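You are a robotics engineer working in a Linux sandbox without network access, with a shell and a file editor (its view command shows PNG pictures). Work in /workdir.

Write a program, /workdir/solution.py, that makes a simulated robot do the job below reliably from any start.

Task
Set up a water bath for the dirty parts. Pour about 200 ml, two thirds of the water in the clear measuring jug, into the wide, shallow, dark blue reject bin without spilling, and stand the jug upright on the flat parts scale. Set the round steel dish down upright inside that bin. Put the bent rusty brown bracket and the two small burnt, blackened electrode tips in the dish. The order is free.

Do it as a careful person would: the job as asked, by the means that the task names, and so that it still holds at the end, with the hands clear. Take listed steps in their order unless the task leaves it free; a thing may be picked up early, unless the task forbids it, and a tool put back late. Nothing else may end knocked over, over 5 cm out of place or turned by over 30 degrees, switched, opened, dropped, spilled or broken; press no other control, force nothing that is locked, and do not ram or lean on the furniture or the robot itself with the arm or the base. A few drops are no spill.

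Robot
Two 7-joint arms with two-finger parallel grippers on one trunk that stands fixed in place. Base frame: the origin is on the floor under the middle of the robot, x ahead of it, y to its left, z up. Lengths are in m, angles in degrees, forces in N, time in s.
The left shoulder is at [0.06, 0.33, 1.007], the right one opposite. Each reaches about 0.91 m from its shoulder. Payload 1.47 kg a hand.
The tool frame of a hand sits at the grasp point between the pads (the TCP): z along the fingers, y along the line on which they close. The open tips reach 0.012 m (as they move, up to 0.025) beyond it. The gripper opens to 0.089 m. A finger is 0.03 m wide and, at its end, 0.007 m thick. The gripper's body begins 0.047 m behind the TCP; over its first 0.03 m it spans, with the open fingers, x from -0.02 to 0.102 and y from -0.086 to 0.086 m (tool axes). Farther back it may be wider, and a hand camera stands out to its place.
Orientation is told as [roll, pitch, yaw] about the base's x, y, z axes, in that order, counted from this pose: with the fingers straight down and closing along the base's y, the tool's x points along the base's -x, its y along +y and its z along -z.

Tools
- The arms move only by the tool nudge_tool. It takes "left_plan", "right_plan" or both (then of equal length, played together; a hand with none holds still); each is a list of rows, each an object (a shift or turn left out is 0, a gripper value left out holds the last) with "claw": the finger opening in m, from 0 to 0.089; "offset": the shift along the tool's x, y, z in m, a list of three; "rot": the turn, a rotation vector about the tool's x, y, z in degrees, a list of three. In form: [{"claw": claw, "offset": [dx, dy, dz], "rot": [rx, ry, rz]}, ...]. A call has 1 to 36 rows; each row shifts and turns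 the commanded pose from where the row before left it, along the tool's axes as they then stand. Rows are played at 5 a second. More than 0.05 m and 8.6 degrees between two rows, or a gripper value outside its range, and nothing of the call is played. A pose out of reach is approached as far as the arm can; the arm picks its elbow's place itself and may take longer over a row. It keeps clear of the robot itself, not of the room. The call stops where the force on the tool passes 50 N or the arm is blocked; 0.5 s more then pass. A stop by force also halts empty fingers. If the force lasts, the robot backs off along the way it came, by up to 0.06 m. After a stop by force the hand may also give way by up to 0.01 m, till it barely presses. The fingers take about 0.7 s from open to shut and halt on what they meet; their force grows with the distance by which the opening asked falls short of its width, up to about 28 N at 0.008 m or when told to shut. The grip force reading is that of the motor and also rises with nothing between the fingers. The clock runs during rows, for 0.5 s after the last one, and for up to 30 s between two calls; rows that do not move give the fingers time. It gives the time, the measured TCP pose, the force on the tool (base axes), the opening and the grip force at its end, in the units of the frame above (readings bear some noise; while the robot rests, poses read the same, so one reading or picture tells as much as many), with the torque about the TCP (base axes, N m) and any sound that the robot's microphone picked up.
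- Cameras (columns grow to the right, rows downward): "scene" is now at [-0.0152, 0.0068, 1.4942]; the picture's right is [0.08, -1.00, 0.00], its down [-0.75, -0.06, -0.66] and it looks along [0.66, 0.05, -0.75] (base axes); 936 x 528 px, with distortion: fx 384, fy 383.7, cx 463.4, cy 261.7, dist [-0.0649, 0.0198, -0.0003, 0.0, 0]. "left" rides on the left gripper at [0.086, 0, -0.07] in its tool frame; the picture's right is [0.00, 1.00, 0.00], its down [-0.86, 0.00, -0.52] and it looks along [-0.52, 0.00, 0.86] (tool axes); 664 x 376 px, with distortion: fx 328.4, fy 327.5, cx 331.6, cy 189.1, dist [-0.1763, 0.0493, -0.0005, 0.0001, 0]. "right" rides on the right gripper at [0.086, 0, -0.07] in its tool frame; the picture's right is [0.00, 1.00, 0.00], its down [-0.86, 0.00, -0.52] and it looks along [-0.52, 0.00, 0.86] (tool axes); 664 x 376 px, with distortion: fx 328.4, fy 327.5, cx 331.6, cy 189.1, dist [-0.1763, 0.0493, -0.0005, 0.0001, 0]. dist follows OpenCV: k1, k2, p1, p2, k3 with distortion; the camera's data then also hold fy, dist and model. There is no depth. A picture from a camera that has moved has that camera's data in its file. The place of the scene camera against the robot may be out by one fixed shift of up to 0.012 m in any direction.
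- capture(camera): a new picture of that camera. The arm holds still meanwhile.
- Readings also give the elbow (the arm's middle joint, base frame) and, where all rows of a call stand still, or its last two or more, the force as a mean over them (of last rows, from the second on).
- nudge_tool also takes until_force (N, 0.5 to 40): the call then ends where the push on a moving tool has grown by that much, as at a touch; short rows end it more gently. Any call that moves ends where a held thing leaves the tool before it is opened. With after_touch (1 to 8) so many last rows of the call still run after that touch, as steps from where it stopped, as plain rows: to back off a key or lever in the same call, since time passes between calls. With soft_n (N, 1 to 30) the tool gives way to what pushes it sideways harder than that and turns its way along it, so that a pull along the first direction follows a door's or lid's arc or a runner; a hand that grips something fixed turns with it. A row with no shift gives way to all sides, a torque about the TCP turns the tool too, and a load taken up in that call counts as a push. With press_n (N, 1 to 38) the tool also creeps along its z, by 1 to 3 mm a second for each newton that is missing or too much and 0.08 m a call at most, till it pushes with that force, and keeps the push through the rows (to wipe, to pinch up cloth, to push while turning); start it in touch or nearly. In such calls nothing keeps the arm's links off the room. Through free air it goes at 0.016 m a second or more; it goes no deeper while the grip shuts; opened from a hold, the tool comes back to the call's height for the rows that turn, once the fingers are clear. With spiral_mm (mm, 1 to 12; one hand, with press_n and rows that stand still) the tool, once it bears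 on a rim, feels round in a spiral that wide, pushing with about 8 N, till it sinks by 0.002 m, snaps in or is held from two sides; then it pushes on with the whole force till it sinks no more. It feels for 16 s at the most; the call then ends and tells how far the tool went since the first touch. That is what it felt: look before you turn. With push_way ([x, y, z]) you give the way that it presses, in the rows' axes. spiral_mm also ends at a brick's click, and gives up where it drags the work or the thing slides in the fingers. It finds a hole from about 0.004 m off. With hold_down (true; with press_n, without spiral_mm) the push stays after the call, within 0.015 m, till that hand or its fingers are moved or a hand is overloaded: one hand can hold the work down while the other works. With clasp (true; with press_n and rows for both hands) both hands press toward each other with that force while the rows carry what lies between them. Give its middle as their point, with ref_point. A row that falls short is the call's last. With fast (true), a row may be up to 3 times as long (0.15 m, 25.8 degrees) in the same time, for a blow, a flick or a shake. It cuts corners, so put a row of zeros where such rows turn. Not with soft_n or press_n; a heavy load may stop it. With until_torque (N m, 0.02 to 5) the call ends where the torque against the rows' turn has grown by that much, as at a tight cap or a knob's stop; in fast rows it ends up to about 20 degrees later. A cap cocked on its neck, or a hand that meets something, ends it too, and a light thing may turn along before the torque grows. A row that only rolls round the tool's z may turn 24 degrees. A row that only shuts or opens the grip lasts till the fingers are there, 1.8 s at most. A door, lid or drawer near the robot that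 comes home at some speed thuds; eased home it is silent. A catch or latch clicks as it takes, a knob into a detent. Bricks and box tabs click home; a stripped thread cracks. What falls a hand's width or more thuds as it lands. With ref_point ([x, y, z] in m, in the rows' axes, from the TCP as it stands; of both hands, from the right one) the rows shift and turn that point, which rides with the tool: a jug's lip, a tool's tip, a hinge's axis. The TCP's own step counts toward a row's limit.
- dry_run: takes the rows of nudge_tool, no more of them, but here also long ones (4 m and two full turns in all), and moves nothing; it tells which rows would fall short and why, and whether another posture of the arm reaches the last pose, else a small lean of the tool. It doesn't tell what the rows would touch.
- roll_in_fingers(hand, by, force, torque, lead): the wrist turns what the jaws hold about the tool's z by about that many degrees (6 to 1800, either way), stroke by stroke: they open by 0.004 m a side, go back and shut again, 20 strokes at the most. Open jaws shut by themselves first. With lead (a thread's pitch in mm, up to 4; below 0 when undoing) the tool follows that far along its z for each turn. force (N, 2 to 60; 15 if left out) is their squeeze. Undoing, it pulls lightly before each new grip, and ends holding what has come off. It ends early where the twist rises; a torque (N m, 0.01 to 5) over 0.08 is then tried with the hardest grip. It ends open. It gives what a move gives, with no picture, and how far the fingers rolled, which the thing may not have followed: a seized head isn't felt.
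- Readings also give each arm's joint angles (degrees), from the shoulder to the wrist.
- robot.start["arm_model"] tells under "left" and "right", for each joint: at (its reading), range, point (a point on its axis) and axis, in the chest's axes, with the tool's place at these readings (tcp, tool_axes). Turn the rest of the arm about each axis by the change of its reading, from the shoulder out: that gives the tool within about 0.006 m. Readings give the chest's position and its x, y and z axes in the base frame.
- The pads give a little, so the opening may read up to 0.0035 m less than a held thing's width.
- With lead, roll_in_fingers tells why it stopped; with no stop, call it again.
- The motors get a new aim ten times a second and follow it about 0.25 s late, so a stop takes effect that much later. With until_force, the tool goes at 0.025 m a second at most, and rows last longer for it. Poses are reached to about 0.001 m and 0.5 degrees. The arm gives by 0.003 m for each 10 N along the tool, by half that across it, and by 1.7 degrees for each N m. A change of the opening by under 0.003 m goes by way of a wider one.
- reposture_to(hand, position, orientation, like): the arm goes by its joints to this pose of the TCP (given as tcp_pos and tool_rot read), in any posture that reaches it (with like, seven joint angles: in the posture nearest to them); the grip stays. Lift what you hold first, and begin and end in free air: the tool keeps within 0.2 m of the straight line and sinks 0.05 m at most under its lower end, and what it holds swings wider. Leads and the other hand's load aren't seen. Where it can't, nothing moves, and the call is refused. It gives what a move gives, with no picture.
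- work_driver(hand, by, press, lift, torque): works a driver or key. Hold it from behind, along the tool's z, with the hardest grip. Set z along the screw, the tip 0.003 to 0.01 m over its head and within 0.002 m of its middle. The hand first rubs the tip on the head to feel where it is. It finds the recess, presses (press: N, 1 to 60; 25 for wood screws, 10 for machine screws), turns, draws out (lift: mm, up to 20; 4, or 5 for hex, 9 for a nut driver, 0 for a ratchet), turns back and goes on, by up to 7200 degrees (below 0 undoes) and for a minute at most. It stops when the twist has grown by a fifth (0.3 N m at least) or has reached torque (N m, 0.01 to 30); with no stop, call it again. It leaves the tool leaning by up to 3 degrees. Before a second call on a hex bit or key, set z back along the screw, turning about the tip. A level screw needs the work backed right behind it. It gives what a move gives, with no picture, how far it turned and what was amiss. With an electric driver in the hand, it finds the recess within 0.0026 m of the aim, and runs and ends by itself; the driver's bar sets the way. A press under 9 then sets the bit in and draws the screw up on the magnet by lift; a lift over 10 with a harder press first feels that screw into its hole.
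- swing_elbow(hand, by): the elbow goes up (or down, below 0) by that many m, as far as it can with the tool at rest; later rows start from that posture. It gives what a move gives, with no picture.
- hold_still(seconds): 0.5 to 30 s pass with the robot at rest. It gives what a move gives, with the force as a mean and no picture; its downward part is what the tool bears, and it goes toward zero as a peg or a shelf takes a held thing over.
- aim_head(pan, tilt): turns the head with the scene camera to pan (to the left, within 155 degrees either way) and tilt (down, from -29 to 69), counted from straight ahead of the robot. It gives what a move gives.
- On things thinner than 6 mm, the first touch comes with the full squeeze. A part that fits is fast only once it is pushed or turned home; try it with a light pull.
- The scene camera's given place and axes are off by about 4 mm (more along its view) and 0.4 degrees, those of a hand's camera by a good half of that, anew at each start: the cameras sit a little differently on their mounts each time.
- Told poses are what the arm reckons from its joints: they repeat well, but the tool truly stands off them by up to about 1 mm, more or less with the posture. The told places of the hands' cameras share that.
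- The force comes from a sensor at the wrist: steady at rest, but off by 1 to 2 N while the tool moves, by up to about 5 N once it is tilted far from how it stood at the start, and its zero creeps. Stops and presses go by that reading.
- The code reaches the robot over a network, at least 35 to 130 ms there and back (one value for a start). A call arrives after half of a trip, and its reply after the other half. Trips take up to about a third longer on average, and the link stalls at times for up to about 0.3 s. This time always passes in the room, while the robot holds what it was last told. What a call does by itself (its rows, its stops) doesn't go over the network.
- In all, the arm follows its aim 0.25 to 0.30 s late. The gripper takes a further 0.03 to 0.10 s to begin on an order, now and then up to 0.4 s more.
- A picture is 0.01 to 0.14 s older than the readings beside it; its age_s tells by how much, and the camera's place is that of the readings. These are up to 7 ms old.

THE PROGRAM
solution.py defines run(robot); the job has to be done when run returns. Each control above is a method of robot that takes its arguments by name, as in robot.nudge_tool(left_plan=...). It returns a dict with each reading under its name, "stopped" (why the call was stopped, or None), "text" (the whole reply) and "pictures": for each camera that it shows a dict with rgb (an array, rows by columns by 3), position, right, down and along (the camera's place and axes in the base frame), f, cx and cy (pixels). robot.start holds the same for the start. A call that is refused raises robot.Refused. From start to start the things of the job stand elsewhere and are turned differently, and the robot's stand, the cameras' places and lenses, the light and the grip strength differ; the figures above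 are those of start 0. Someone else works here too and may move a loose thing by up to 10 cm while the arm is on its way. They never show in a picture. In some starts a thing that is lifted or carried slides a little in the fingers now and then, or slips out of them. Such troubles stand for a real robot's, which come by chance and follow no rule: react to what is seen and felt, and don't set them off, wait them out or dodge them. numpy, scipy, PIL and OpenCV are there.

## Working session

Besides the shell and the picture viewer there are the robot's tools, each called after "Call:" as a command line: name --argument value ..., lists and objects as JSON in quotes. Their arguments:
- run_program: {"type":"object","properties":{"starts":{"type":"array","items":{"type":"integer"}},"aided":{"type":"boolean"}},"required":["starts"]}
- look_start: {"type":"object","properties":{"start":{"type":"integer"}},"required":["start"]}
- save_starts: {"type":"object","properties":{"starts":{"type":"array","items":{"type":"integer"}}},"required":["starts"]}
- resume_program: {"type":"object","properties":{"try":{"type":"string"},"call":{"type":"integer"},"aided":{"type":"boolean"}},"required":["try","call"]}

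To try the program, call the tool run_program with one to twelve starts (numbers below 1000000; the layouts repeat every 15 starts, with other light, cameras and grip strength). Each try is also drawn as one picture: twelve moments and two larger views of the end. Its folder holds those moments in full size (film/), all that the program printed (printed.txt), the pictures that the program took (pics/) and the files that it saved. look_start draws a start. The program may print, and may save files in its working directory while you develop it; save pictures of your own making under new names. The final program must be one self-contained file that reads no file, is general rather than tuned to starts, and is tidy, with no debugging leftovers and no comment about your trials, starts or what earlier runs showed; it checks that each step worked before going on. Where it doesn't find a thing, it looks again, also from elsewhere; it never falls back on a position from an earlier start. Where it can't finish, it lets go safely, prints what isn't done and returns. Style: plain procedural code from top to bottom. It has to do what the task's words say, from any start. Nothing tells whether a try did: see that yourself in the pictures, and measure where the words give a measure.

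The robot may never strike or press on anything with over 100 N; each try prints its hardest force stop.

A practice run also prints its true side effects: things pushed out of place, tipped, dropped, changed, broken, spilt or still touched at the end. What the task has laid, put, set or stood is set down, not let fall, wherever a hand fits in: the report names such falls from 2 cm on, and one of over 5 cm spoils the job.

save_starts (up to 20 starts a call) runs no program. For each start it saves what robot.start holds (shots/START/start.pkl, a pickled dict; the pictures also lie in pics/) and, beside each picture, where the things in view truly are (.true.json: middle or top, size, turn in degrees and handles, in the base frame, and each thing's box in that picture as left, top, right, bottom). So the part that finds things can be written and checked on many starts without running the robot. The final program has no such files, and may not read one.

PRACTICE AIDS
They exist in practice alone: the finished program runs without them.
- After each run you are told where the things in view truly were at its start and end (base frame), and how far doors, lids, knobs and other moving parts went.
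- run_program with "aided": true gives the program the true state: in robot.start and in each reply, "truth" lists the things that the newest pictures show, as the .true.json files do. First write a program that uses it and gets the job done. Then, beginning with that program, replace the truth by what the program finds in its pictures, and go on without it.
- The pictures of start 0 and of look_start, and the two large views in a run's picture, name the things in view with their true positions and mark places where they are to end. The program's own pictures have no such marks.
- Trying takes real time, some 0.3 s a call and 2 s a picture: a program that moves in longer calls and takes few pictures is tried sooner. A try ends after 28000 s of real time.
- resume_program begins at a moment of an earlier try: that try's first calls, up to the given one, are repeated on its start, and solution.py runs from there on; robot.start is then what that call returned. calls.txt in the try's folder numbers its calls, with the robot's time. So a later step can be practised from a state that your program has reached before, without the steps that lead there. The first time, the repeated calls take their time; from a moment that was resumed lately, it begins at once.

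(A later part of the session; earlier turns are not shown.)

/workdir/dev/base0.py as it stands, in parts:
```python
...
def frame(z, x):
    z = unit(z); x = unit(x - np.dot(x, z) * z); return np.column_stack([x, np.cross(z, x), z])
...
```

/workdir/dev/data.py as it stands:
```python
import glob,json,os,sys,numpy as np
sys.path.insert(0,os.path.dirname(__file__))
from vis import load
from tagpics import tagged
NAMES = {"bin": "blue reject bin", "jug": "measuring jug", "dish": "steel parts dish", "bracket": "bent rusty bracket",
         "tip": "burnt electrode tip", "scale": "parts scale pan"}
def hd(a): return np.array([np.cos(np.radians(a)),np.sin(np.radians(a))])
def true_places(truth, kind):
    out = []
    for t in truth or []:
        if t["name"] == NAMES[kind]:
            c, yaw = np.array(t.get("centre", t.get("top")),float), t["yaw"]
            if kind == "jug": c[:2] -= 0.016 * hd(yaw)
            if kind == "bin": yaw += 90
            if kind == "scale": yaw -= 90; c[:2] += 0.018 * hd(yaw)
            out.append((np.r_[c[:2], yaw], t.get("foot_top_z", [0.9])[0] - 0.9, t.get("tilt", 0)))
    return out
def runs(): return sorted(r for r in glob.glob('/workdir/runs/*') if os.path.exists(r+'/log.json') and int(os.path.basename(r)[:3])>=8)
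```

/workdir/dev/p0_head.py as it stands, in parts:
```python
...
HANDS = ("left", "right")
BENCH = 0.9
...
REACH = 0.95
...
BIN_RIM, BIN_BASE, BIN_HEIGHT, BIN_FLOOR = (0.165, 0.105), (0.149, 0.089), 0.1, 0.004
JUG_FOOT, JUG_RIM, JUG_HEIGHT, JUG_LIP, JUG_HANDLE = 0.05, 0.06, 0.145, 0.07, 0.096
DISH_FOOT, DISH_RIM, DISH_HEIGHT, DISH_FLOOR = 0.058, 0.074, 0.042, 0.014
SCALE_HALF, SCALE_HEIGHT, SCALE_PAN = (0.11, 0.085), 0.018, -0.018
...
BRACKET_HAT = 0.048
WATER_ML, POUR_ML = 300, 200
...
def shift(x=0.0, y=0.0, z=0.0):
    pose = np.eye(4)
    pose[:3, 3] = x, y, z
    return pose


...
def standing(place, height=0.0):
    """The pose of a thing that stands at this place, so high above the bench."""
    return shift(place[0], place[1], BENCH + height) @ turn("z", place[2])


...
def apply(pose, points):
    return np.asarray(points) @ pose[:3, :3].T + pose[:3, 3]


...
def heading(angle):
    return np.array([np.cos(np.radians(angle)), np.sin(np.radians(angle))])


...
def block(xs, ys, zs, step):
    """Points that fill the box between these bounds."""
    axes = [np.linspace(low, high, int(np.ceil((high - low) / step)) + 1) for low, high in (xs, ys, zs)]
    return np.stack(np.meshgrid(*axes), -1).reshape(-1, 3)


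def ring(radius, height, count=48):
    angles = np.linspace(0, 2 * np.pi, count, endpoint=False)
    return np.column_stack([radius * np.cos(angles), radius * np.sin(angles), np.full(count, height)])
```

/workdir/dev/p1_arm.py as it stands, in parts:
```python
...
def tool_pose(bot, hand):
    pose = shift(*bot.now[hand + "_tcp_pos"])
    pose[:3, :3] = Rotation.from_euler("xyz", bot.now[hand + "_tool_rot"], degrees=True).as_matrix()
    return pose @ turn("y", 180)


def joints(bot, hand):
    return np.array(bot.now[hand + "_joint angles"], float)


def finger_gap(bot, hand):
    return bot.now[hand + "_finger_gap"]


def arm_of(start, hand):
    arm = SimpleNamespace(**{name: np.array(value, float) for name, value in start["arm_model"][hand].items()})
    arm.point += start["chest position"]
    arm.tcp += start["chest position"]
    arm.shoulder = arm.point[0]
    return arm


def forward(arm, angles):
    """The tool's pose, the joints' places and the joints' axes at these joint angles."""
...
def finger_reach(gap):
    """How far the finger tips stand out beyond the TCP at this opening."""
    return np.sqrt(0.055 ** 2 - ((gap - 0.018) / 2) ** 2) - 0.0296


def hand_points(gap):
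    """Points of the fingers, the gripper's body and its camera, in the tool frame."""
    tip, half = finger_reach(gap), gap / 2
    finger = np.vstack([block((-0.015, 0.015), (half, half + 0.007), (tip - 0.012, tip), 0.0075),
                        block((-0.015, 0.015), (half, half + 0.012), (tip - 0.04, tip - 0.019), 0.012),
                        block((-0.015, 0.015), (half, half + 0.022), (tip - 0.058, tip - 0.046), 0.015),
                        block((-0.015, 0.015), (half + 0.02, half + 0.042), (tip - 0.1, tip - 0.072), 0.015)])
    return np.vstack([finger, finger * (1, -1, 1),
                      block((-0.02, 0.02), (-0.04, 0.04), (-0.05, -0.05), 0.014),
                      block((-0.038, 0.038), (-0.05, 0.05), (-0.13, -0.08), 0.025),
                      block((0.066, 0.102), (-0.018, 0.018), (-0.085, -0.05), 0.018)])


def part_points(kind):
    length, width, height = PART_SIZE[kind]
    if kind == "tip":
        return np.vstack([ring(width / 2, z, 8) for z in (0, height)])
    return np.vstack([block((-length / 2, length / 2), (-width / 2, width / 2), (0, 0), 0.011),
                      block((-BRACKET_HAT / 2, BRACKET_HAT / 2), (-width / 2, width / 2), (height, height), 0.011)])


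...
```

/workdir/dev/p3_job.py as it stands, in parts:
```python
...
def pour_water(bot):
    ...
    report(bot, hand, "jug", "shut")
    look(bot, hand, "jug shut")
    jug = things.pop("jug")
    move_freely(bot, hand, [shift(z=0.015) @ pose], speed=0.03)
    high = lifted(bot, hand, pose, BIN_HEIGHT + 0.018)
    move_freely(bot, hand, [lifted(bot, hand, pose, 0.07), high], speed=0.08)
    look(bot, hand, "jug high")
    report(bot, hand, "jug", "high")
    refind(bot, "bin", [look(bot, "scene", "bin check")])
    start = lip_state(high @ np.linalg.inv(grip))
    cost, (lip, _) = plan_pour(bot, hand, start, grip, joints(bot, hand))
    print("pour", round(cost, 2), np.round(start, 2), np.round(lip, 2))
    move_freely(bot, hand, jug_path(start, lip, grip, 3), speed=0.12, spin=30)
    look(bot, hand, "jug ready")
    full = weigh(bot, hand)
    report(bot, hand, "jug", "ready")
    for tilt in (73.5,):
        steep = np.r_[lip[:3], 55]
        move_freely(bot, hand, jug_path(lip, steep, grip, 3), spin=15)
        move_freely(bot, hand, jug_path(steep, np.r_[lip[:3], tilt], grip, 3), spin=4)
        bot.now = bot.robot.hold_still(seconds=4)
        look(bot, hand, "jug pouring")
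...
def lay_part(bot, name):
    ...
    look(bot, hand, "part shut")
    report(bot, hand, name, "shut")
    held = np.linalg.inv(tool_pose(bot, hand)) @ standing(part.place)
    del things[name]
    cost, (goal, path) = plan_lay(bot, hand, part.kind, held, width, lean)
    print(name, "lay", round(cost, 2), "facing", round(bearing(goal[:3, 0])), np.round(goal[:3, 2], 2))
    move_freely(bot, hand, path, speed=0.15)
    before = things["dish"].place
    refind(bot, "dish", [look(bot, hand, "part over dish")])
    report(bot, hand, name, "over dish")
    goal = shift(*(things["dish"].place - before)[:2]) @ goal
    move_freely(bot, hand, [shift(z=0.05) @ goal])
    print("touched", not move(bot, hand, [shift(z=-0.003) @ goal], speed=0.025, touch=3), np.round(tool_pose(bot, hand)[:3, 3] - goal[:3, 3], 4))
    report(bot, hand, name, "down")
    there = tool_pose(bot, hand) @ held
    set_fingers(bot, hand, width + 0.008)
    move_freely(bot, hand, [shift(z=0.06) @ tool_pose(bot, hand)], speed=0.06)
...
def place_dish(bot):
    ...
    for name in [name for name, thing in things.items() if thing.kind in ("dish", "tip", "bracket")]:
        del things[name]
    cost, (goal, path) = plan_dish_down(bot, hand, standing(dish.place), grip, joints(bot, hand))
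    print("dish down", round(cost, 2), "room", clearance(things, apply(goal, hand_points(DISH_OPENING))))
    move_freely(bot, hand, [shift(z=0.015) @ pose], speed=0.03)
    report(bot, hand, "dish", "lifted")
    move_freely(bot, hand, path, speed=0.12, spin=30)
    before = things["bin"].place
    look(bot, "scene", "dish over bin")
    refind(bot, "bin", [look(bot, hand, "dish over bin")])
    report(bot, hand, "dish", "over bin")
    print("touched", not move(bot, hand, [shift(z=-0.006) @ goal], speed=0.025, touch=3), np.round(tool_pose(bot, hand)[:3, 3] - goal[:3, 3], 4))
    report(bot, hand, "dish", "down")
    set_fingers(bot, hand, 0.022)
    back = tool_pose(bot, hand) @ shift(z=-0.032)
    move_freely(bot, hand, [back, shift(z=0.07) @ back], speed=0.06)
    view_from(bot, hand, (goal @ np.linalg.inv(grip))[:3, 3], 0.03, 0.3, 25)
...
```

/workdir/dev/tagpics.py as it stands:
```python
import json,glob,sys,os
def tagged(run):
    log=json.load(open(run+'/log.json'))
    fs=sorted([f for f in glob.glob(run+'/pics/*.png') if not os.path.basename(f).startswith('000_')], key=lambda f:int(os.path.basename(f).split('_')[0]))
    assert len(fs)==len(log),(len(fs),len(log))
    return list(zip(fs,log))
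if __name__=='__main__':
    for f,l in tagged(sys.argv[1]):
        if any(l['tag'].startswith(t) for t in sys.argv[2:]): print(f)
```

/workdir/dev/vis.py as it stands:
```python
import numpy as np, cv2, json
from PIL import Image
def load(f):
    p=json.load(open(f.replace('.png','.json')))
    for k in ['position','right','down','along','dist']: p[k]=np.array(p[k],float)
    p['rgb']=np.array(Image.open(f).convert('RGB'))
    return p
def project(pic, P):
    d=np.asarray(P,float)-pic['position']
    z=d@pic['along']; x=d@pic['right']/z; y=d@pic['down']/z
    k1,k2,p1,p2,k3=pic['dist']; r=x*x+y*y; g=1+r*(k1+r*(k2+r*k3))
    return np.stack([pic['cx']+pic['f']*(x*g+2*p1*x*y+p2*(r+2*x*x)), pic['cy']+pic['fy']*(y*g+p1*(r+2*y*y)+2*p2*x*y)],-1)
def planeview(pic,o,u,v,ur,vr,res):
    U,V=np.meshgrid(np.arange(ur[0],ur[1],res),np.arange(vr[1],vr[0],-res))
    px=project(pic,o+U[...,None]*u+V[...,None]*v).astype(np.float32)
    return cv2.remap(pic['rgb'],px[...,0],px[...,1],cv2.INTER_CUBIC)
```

View /workdir/m.png

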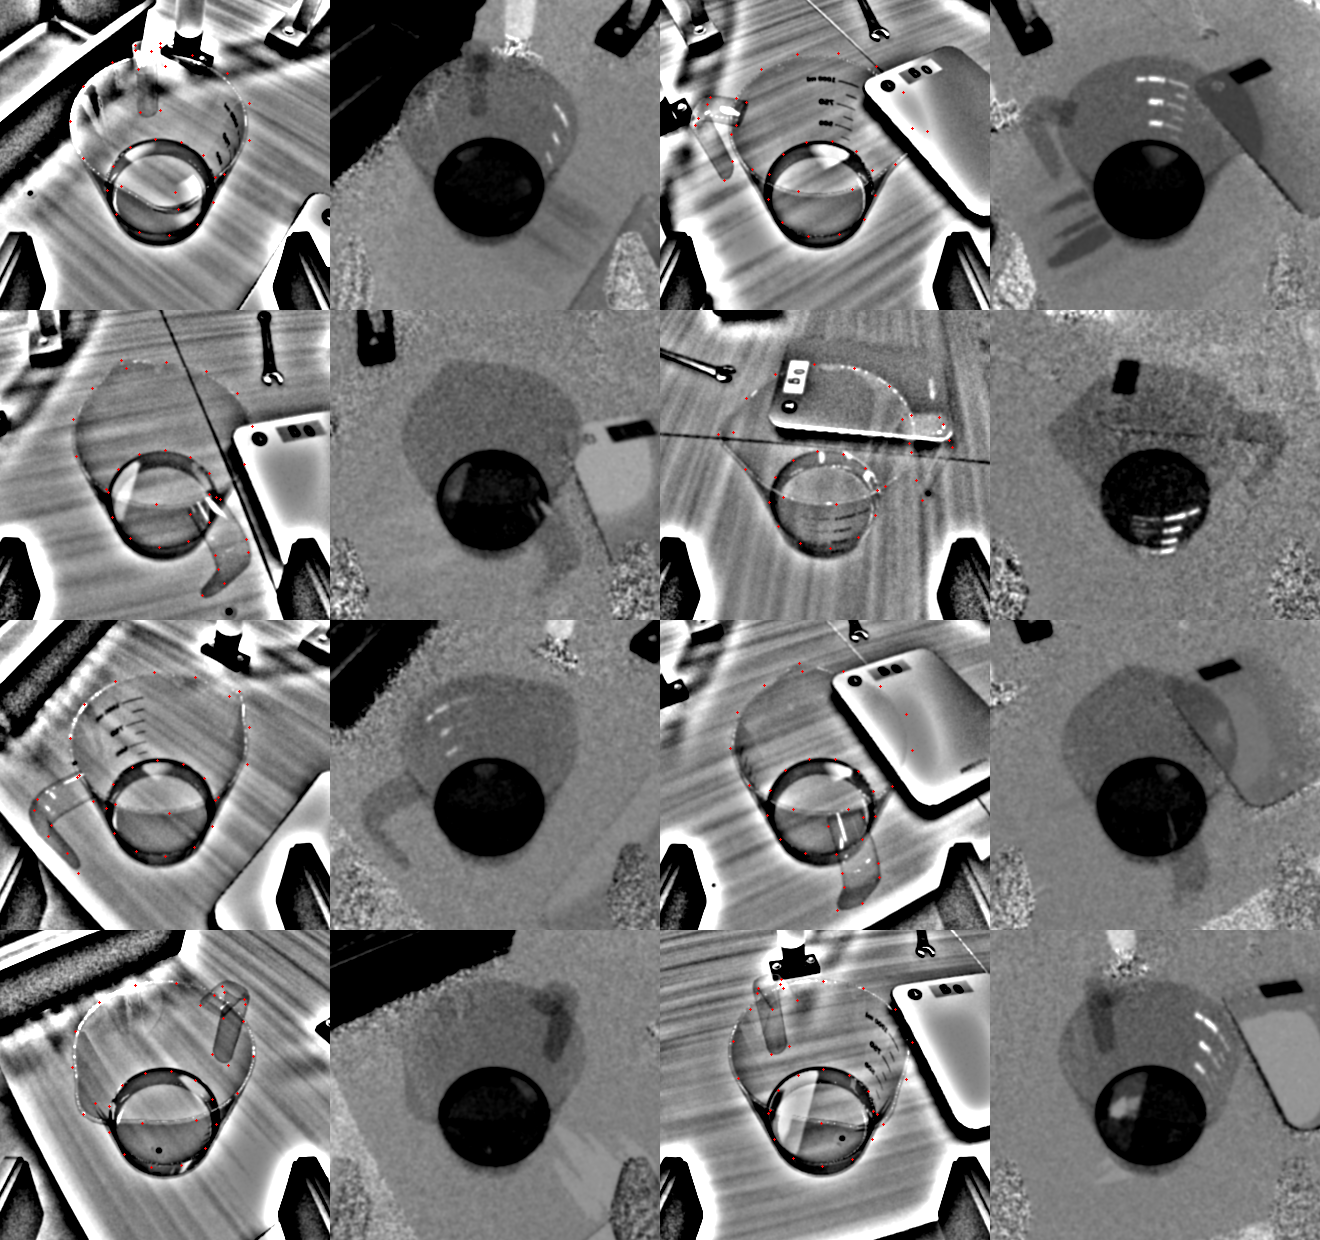

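```bash
cd /workdir; cat > dev/e5.py <<'EOF'
import sys; sys.path.insert(0,'dev')
from data import *; import cv2
from vis import project
from PIL import Image
exec(open('dev/p0_head.py').read())
ang,z=np.meshgrid(np.radians(np.arange(-180,180,0.4)),np.arange(0.15,0,-0.0005))
rw=0.05+0.01*z/0.145+0.0005
wall=np.dstack([rw*np.cos(ang),rw*np.sin(ang),z])
X,Z=np.meshgrid(np.arange(0.03,0.13,0.0005),np.arange(0.15,0,-0.0005)); side=np.dstack([X,0*X,Z])
Y,Z=np.meshgrid(np.arange(-0.04,0.04,0.0005),np.arange(0.15,0,-0.0005)); front=np.dstack([0*Y+0.094,Y,Z])
X,Y=np.meshgrid(np.arange(-0.09,0.12,0.0007),np.arange(0.105,-0.105,-0.0007)[:300]); top=np.dstack([X,Y,0*X+0.145]); top2=np.dstack([X,Y,0*X+0.128])
acc={k:[] for k in range(5)}
for run in runs():
    T=tagged(run); k=[i for i,(f,l) in enumerate(T) if l['tag']=='jug hover'][0]
    for f,l in T[k-2:k+1]:
        p=load(f); pl=true_places(l['truth'],'jug')[0][0]
        im=cv2.GaussianBlur(p['rgb'].astype(np.float32),(0,0),0.8); lg=np.log(im+8)
        a=lg[...,0]-lg[...,1]; a-=np.median(a); red=np.clip(a-cv2.medianBlur(np.clip(128+a*500,0,255).astype(np.uint8),11)/500+128/500,-0.05,0.05)
        for k,(G,F) in enumerate([(wall,red),(side,a),(front,a),(top,a),(top2,a)]):
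            u=project(p,apply(standing(pl),G)).astype(np.float32)
            acc[k].append(cv2.remap(np.clip(F,-0.05,0.05).astype(np.float32),u[...,0],u[...,1],1))
m=[np.mean(acc[k],0) for k in range(5)]
A=np.clip(128+m[0]*12000,0,255); B=np.clip(190+np.hstack(m[1:])*6000,0,255)
W=max(A.shape[1],B.shape[1]); out=np.zeros((600,W)); out[:300,:A.shape[1]]=A; out[300:,:B.shape[1]]=B
out=cv2.resize(out.astype(np.uint8),None,fx=1.5,fy=1.5); Image.fromarray(out).save('m.png')
R=m[0]; cols=np.degrees(ang[0]); sel=(cols>-140)&(cols<-40)
prof=R[:,sel].mean(1); print([(round(z[i,0],4),round(float(prof[i]),4)) for i in range(1,299) if prof[i]==prof[max(0,i-8):i+8].max() and prof[i]>0.001])
print([(int(cols[i]),round(float(R[20:200,i:i+12].mean()),4)) for i in range(100,400,12)])
EOF
python3 dev/e5.py
```

```text
[(np.float64(0.1485), 0.0011), (np.float64(0.119), 0.0054), (np.float64(0.1055), 0.0015), (np.float64(0.093), 0.004), (np.float64(0.0785), 0.0011), (np.float64(0.0645), 0.0033), (np.float64(0.049), 0.0016)]
[(-139, 0.0005), (-135, 0.0005), (-130, 0.0005), (-125, 0.0009), (-120, 0.0006), (-115, 0.0009), (-111, 0.002), (-106, 0.0026), (-101, 0.002), (-96, 0.0018), (-91, 0.0029), (-87, 0.0052), (-82, 0.0057), (-77, 0.0036), (-72, 0.0016), (-67, 0.0008), (-63, -0.0005), (-58, 0.0004), (-53, 0.0004), (-48, 0.0002), (-43, 0.0003), (-39, 0.0003), (-34, 0.0002), (-29, 0.0005), (-24, 0.0005)]
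```

View /workdir/m.png

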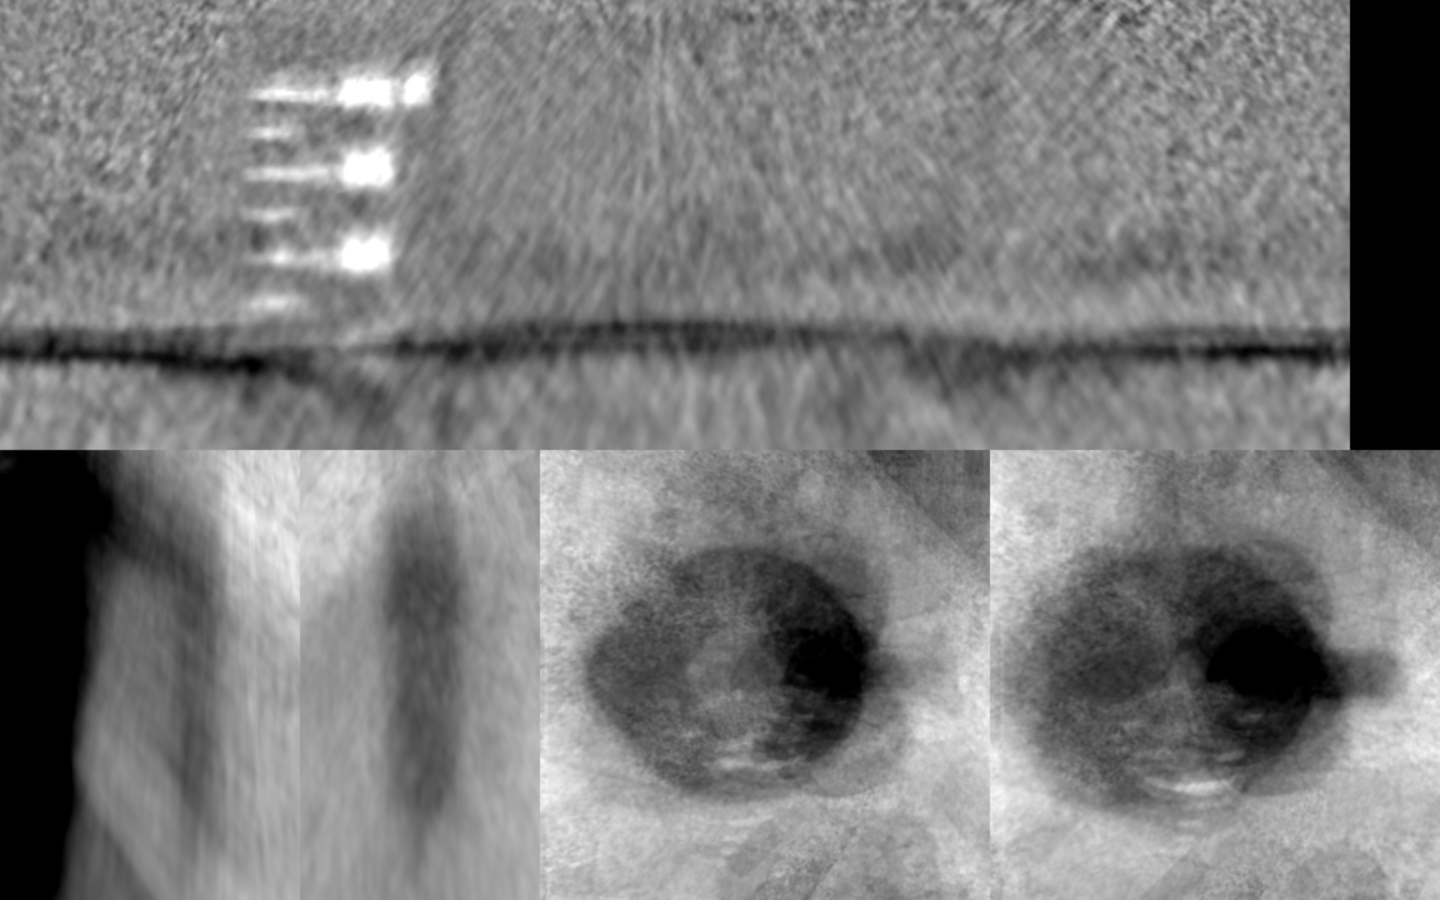

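```bash
cd /workdir; python3 - <<'EOF'
import re
s=open('dev/p1_arm.py').read()
old=s[s.index("def hand_points(gap):"):s.index("def part_points(kind):")]
new='''def finger_points(gap):
    """Points of one finger, in the tool frame."""
    tip, half = finger_reach(gap), gap / 2
    return np.vstack([block((-0.015, 0.015), (half, half + 0.007), (tip - 0.012, tip), 0.0075),
                      block((-0.015, 0.015), (half, half + 0.012), (tip - 0.04, tip - 0.019), 0.012),
                      block((-0.015, 0.015), (half, half + 0.022), (tip - 0.058, tip - 0.046), 0.015),
                      block((-0.015, 0.015), (half + 0.02, half + 0.042), (tip - 0.1, tip - 0.072), 0.015)])


def hand_points(gap):
    """Points of both fingers, the gripper's body and its camera, in the tool frame."""
    return np.vstack([finger_points(gap), finger_points(gap) * (1, -1, 1),
                      block((-0.02, 0.02), (-0.04, 0.04), (-0.05, -0.05), 0.014),
                      block((-0.038, 0.038), (-0.05, 0.05), (-0.13, -0.08), 0.025),
                      block((0.066, 0.102), (-0.018, 0.018), (-0.085, -0.05), 0.018)])


'''
open('dev/p1_arm.py','w').write(s.replace(old,new))
EOF
cat > dev/p2_see.py <<'EOF'


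# ---------------------------------------------------------------- pictures

def project(view, points):
    """The pixels of points, and how many pixels a metre makes there (NaN behind the camera)."""
    local = ((points - view.position) @ view.axes).astype(np.float32)
    depth = np.where(local[..., 2:] > 0.02, local[..., 2:], np.nan)
    flat = local[..., :2] / depth
    square = np.minimum(flat[..., :1] ** 2 + flat[..., 1:] ** 2, 4)
    return flat * (1 + square * (view.lens[0] + square * view.lens[1])) * view.focal + view.centre, view.focal[0] / depth


def sample(image, pixels):
    """The image's values at rows of pixels; NaN outside it."""
    return cv2.remap(image, np.nan_to_num(pixels, nan=-9), None, cv2.INTER_LINEAR, borderValue=np.nan)


def robot_mask(bot, view, shape):
    """The pixels that the arms and the fingers cover."""
    mask, ball = np.zeros(shape, np.uint8), np.vstack([ring(np.sqrt(1 - z * z), z, 12) for z in np.linspace(-1, 1, 7)])
    for hand in HANDS:
        tool, links = tool_pose(bot, hand), forward(bot.arms[hand], joints(bot, hand))[1]
        links = np.vstack([links, apply(tool, [0, 0, -0.15])])
        bodies = [np.vstack([a + 0.065 * ball, b + 0.065 * ball]) for a, b in zip(links, links[1:])]
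        finger = finger_points(finger_gap(bot, hand))
        for body in bodies + [apply(tool, finger), apply(tool, finger * (1, -1, 1))]:
            pixels = project(view, body)[0]
            pixels = np.clip(pixels[np.isfinite(pixels[:, 0])], -9000, 9000).astype(np.int32)
            if len(pixels):
                cv2.fillConvexPoly(mask, cv2.convexHull(pixels), 1)
    return cv2.dilate(mask, np.ones((9, 9), np.uint8)) > 0


def develop(bot, camera, picture):
    """Turns a picture into maps of its lightness and its tints, all measured against the bench's."""
    view = SimpleNamespace(position=np.array(picture["position"]), lens=np.float32(picture["dist"]), found={},
                           axes=np.column_stack([picture["right"], picture["down"], picture["along"]]),
                           focal=np.float32([picture["f"], picture["fy"]]), centre=np.float32([picture["cx"], picture["cy"]]))
    rgb = cv2.GaussianBlur(np.float32(picture["rgb"]), (0, 0), 0.7)
    logs = np.log(rgb + 8)
    light, tint = logs.mean(2), logs[..., [0, 2]] - logs[..., [1]]
    view.hidden = robot_mask(bot, view, light.shape)
    plain = (np.abs(tint).max(2) < 0.25) & (rgb.max(2) < 240) & ~view.hidden
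    plain &= light >= np.percentile(light[plain], 40)
    bot.casts[camera].append(np.median(tint[plain], 0))
    tint = (tint - np.median(bot.casts[camera], 0)) * np.clip((252 - rgb.max(2, keepdims=True)) / 12, 0, 1)
    view.light, view.red, view.blue = light - np.median(light[plain]), tint[..., 0], tint[..., 1]
    bench = (np.abs(view.red) < 0.04) & (np.abs(view.blue - 0.015) < 0.04) & (view.light > -0.7) & ~view.hidden
    view.bench = np.float32(cv2.erode(cv2.medianBlur(np.uint8(bench), 5), np.ones((7, 7), np.uint8)))
    return view


def look(bot, camera):
    bot.views.append(develop(bot, camera, bot.robot.capture(camera=camera)["pictures"][camera]))
    return bot.views[-1]


def clutter(bot, points):
    """The cost of low points that no picture shows to be free, with bare bench behind them."""
    unsure = points[points[:, 2] < BENCH + 0.2]
    for view in bot.views[::-1]:
        if len(unsure):
            unsure = unsure[~(sample(view.bench, project(view, unsure[None])[0])[0] > 0.5)]
    return 4 * np.sqrt(len(unsure) / len(points))


# ---------------------------------------------------------------- finding things

CUES = {
    "light": lambda view: view.light / 0.06,
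    "dark": lambda view: -view.light / 0.35,
    "blue": lambda view: np.clip(view.blue - view.red, 0.08, 0.3) / 0.1,
    "rust": lambda view: np.clip(view.red - view.blue, 0.15, 0.45) / 0.15,
    "copper": lambda view: np.clip(view.red, 0.04, 0.25) / 0.05,
    "steel": lambda view: np.clip(-view.blue, -0.01, 0.04) / 0.025,
    "water": lambda view: np.clip(-view.red - np.abs(view.blue - 0.01) / 2, 0.005, 0.06) / 0.025,
    "display": lambda view: np.clip(-np.maximum(view.red, view.blue), 0.015, 0.06) / 0.02,
    "plastic": lambda view: -view.red / 0.012,
    "print": lambda view: view.red / 0.015,
}


def path(corners, step):
    """Points along a polyline."""
    corners = np.array(corners, float)
    pieces = [np.linspace(a, b, int(np.ceil(np.linalg.norm(b - a) / step)), endpoint=False)
              for a, b in zip(corners, corners[1:])]
    return np.vstack(pieces + [corners[-1:]])


def oblong(half_x, half_y, height, step, middle=0.0):
    return path([(middle + x * half_x, y * half_y, height) for x, y in ((1, -1), (1, 1), (-1, 1), (-1, -1), (1, -1))], step)


def circle(radius, height, count=36):
    return ring(radius, height, count)[np.r_[:count, 0]]


def graduation(height):
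    radius = JUG_FOOT + (JUG_RIM - JUG_FOOT) * height / JUG_HEIGHT
    return np.array([(*(radius * heading(angle)), height) for angle in np.linspace(-112, -76, 9)])


def shape(step, yaws, least, *lines):
    """A thing's looks: the steps of its search, the least score that counts as a find, and its lines.

    A line is (weight, style, cue, points). An "edge" is a change of the cue across the line, a "step"
    a fall of the cue from the inside of a loop outwards, and a number a ridge of the cue that wide."""
    return SimpleNamespace(step=step, yaws=np.array(yaws, float), least=least, lines=lines)


def water_shape(millilitres):
    level = 0.003 + millilitres / 8200
    return shape(0.012, [0], 0.35, (1, "step", "water", circle(0.0505, level)), (1, "step", "water", circle(0.0485, 0.003)),
                 (0.5, "edge", "light", circle(0.0505, level)))


SHAPES = {
    "bin": shape(0.024, range(0, 180, 12), 0.35,
                 (2, "step", "blue", oblong(*BIN_RIM, BIN_HEIGHT, 0.02)), (1, "step", "blue", oblong(*BIN_BASE, 0, 0.03)),
                 (0.5, "edge", "light", oblong(BIN_RIM[0] - 0.009, BIN_RIM[1] - 0.009, BIN_HEIGHT, 0.03))),
    "scale": shape(0.016, range(0, 360, 12), 0.35,
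                   (2, "edge", "light", oblong(*SCALE_HALF, SCALE_HEIGHT, 0.025)),
                   (1, "step", "steel", oblong(*SCALE_HALF, SCALE_HEIGHT, 0.04)),
                   (1, "step", "display", oblong(0.012, 0.029, SCALE_HEIGHT, 0.015, 0.087))),
    "jug": water_shape(WATER_ML),
    "dish": shape(0.008, [0], 0.35,
                  (2, "edge", "light", circle(DISH_RIM, DISH_HEIGHT)), (1, "step", "steel", circle(DISH_RIM, DISH_HEIGHT)),
                  (1, "edge", "light", circle(0.062, 0.005))),
    "bracket": shape(0.01, range(0, 180, 20), 0.35,
                     (2, "step", "rust", oblong(0.045, 0.022, 0.002, 0.012)),
                     (1, "step", "rust", oblong(BRACKET_HAT / 2, 0.022, 0.022, 0.016))),
    "tip": shape(0.004, [0], 0.35,
                 (2, "step", "dark", circle(0.009, 0.018, 12)), (1, "step", "dark", circle(0.008, 0.001, 12)),
                 (1, "step", "copper", circle(0.008, 0.001, 12))),
}
HANDLE = shape(0, range(0, 360, 4), 0.15,
               (2, 0.034, "plastic", path([(0.066, 0, 0.13), (0.092, 0, 0.118), (0.095, 0, 0.035)], 0.006)),
               *[(0.5, 0.012, "print", graduation(height)) for height in (0.0645, 0.093, 0.119)])


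def line_response(image, style, pixels, scale, blur):
    """How well the image shows each piece of a line, from -1 to 1; NaN where it is out of sight."""
    middle, along = (pixels[:, 1:] + pixels[:, :-1]) / 2, pixels[:, 1:] - pixels[:, :-1]
    width = blur if isinstance(style, str) else style / 2
    along *= np.maximum(scale[:, 1:] * width, 1.5) / (np.hypot(along[..., :1], along[..., 1:]) + 1e-6)
    outward = along[..., ::-1] * np.float32([-1, 1])
    inner, outer = sample(image, middle - outward), sample(image, middle + outward)
    if style == "step":
        return np.tanh(inner - outer)
    if style == "edge":
        across, lengthwise = (inner - outer) ** 2, (sample(image, middle + along) - sample(image, middle - along)) ** 2
        return (across - lengthwise) / (across + lengthwise + 1)
    centre = sample(image, middle)
    return np.tanh(np.maximum(0, centre - np.maximum(inner, outer)))


def match(views, looks, poses, blur):
    """How well the pictures show a thing at each of these poses, give or take blur."""
    total, seen = np.zeros((2, len(poses)))
    for view, (weight, style, cue, points) in product(views, looks.lines):
        distance = np.median(np.linalg.norm(poses[:, :3, 3] - view.position, axis=1))
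        image = cv2.GaussianBlur(np.float32(CUES[cue](view)), (0, 0), max(0.5, blur * view.focal[0] / distance / 2))
        image[view.hidden] = np.nan
        for first in range(0, len(poses), 10000):
            some = slice(first, first + 10000)
            placed = points @ poses[some, :3, :3].transpose(0, 2, 1) + poses[some, None, :3, 3]
            response = line_response(image, style, *project(view, placed), blur)
            total[some] += weight * np.nan_to_num(response).mean(1)
            seen[some] += weight * np.isfinite(response).mean(1)
    whole = len(views) * sum(line[0] for line in looks.lines)
    return total / (0.6 * seen + 0.4 * whole)


def standing_all(places, height):
    poses = np.tile(shift(z=BENCH + height), (len(places), 1, 1))
    poses[:, :2, 3], poses[:, :2, 0], poses[:, :2, 1] = places[:, :2], heading(places[:, 2]).T, heading(places[:, 2] + 90).T
    return poses


def search(views, looks, centre, radius, height=0.0, count=4):
    """The best fits within radius of centre as (score, place), best first."""
    spots = block((-radius, radius), (-radius, radius), (0, 0), looks.step)[:, :2]
    spots = spots[np.hypot(*spots.T) <= radius] + centre[:2]
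    spots = spots[np.any([np.isfinite(sample(view.light, project(view, np.insert(spots, 2, BENCH, 1)[:, None])[0])) ...
EOF
python3 - <<'EOF'
s=open('/workdir/dev/p2_see.py').read()
s=s[:s.index("def search(views")]+'''def search(views, looks, spots, height=0.0, count=4):
    """Tries a thing on all spots and refines the best fits. Gives them as (score, place), best first."""
    places = np.column_stack([np.repeat(spots, len(looks.yaws), 0), np.tile(looks.yaws, len(spots))])
    scores, starts = match(views, looks, standing_all(places, height), 0.7 * looks.step), []
    for _ in range(count):
        starts.append(places[scores.argmax()])
        scores[np.hypot(*(places - starts[-1])[:, :2].T) < 3 * looks.step] = -1
    places, step = np.array(starts), looks.step
    turns = np.linspace(-1, 1, 5) * np.diff(looks.yaws[:2]) / step if len(looks.yaws) > 1 else [0]
    nudges = np.array(list(product(np.linspace(-1, 1, 5), np.linspace(-1, 1, 5), turns)))
    while step > 0.0012:
        trials = places[:, None] + nudges * step
        step /= 2
        scores = match(views, looks, standing_all(trials.reshape(-1, 3), height), max(step, 0.002)).reshape(count, -1)
        places = trials[range(count), scores.argmax(1)]
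    return sorted(zip(scores.max(1), places), key=lambda fit: -fit[0])


def spots_around(centre, radius, step):
    spots = block((-radius, radius), (-radius, radius), (0, 0), step)[:, :2]
    return spots[np.hypot(*spots.T) <= radius] + centre[:2]


def spots_in_view(bot, view, step):
    """The spots within the arms' reach that a picture takes in."""
    spots = spots_around(np.zeros(2), REACH + 0.4, step)
    reach = np.min([np.hypot(*(spots - arm.shoulder[:2]).T) for arm in bot.arms.values()], 0)
    pixels = project(view, np.insert(spots, 2, BENCH, 1))[0]
    inside = np.all((pixels > 0) & (pixels < view.light.shape[::-1]), 1)
    return spots[inside & (reach < REACH) & (reach > 0.25) & (spots[:, 0] > -0.2)]
'''
open('/workdir/dev/p2_see.py','w').write(s)
EOF
cat > dev/lib.py <<'EOF'
import sys,pickle,time; sys.path.insert(0,'/workdir/dev')
from data import *
from collections import defaultdict
for _p in ('p0_head','p1_arm','p2_see'): exec(compile(open(f'/workdir/dev/{_p}.py').read(),_p,'exec'))
np.set_printoptions(precision=3,suppress=True,linewidth=200)
def replay(run):
    n=int(run.split('start')[-1])%15
    st=pickle.load(open(f'/workdir/shots/{n}/start.pkl','rb'))
    bot=SimpleNamespace(now=None,things={},views=[],casts=defaultdict(list),arms={h:arm_of(st,h) for h in HANDS})
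    for f,l in tagged(run):
        bot.now=l['now']; p=load(f); v=develop(bot,l['camera'],p); v.rgb=p['rgb']; v.file=f; bot.views.append(v)
        yield bot,v,l
def draw(v,looks,pose,im=None,col=(255,0,0)):
    im=v.rgb.copy() if im is None else im
    for w,s,c,P in looks.lines:
        for u in project(v,apply(pose,P))[0]:
            if np.isfinite(u).all() and abs(u).max()<5000: cv2.circle(im,tuple(int(round(float(x))) for x in u),1,col,-1)
    return im
def sheet(ims,cols,out='/workdir/m.png',scale=1):
    from PIL import Image
    h=max(i.shape[0] for i in ims); w=max(i.shape[1] for i in ims)
    W=np.zeros((h*((len(ims)+cols-1)//cols),w*cols,3),np.uint8)
    for k,i in enumerate(ims): W[k//cols*h:k//cols*h+i.shape[0],k%cols*w:k%cols*w+i.shape[1]]=i
    Image.fromarray(cv2.resize(W,None,fx=scale,fy=scale,interpolation=cv2.INTER_AREA)).save(out)
EOF
cat > dev/t1.py <<'EOF'
from lib import *
ims=[]
for bot,v,l in replay('/workdir/runs/010_start20'):
    if (l['tag'],l['camera']) in [('survey','scene'),('bin check','scene'),('dish over bin','scene'),('dish over bin','left'),('part over dish','left'),('jug ready','right')]:
        im=v.rgb.copy(); im[v.hidden,0]=255; im[v.bench>0,1]=220; ims.append(im)
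sheet(ims[1:],3,scale=0.66)
EOF
cd dev && python3 t1.py
```

```text
(no output)
```

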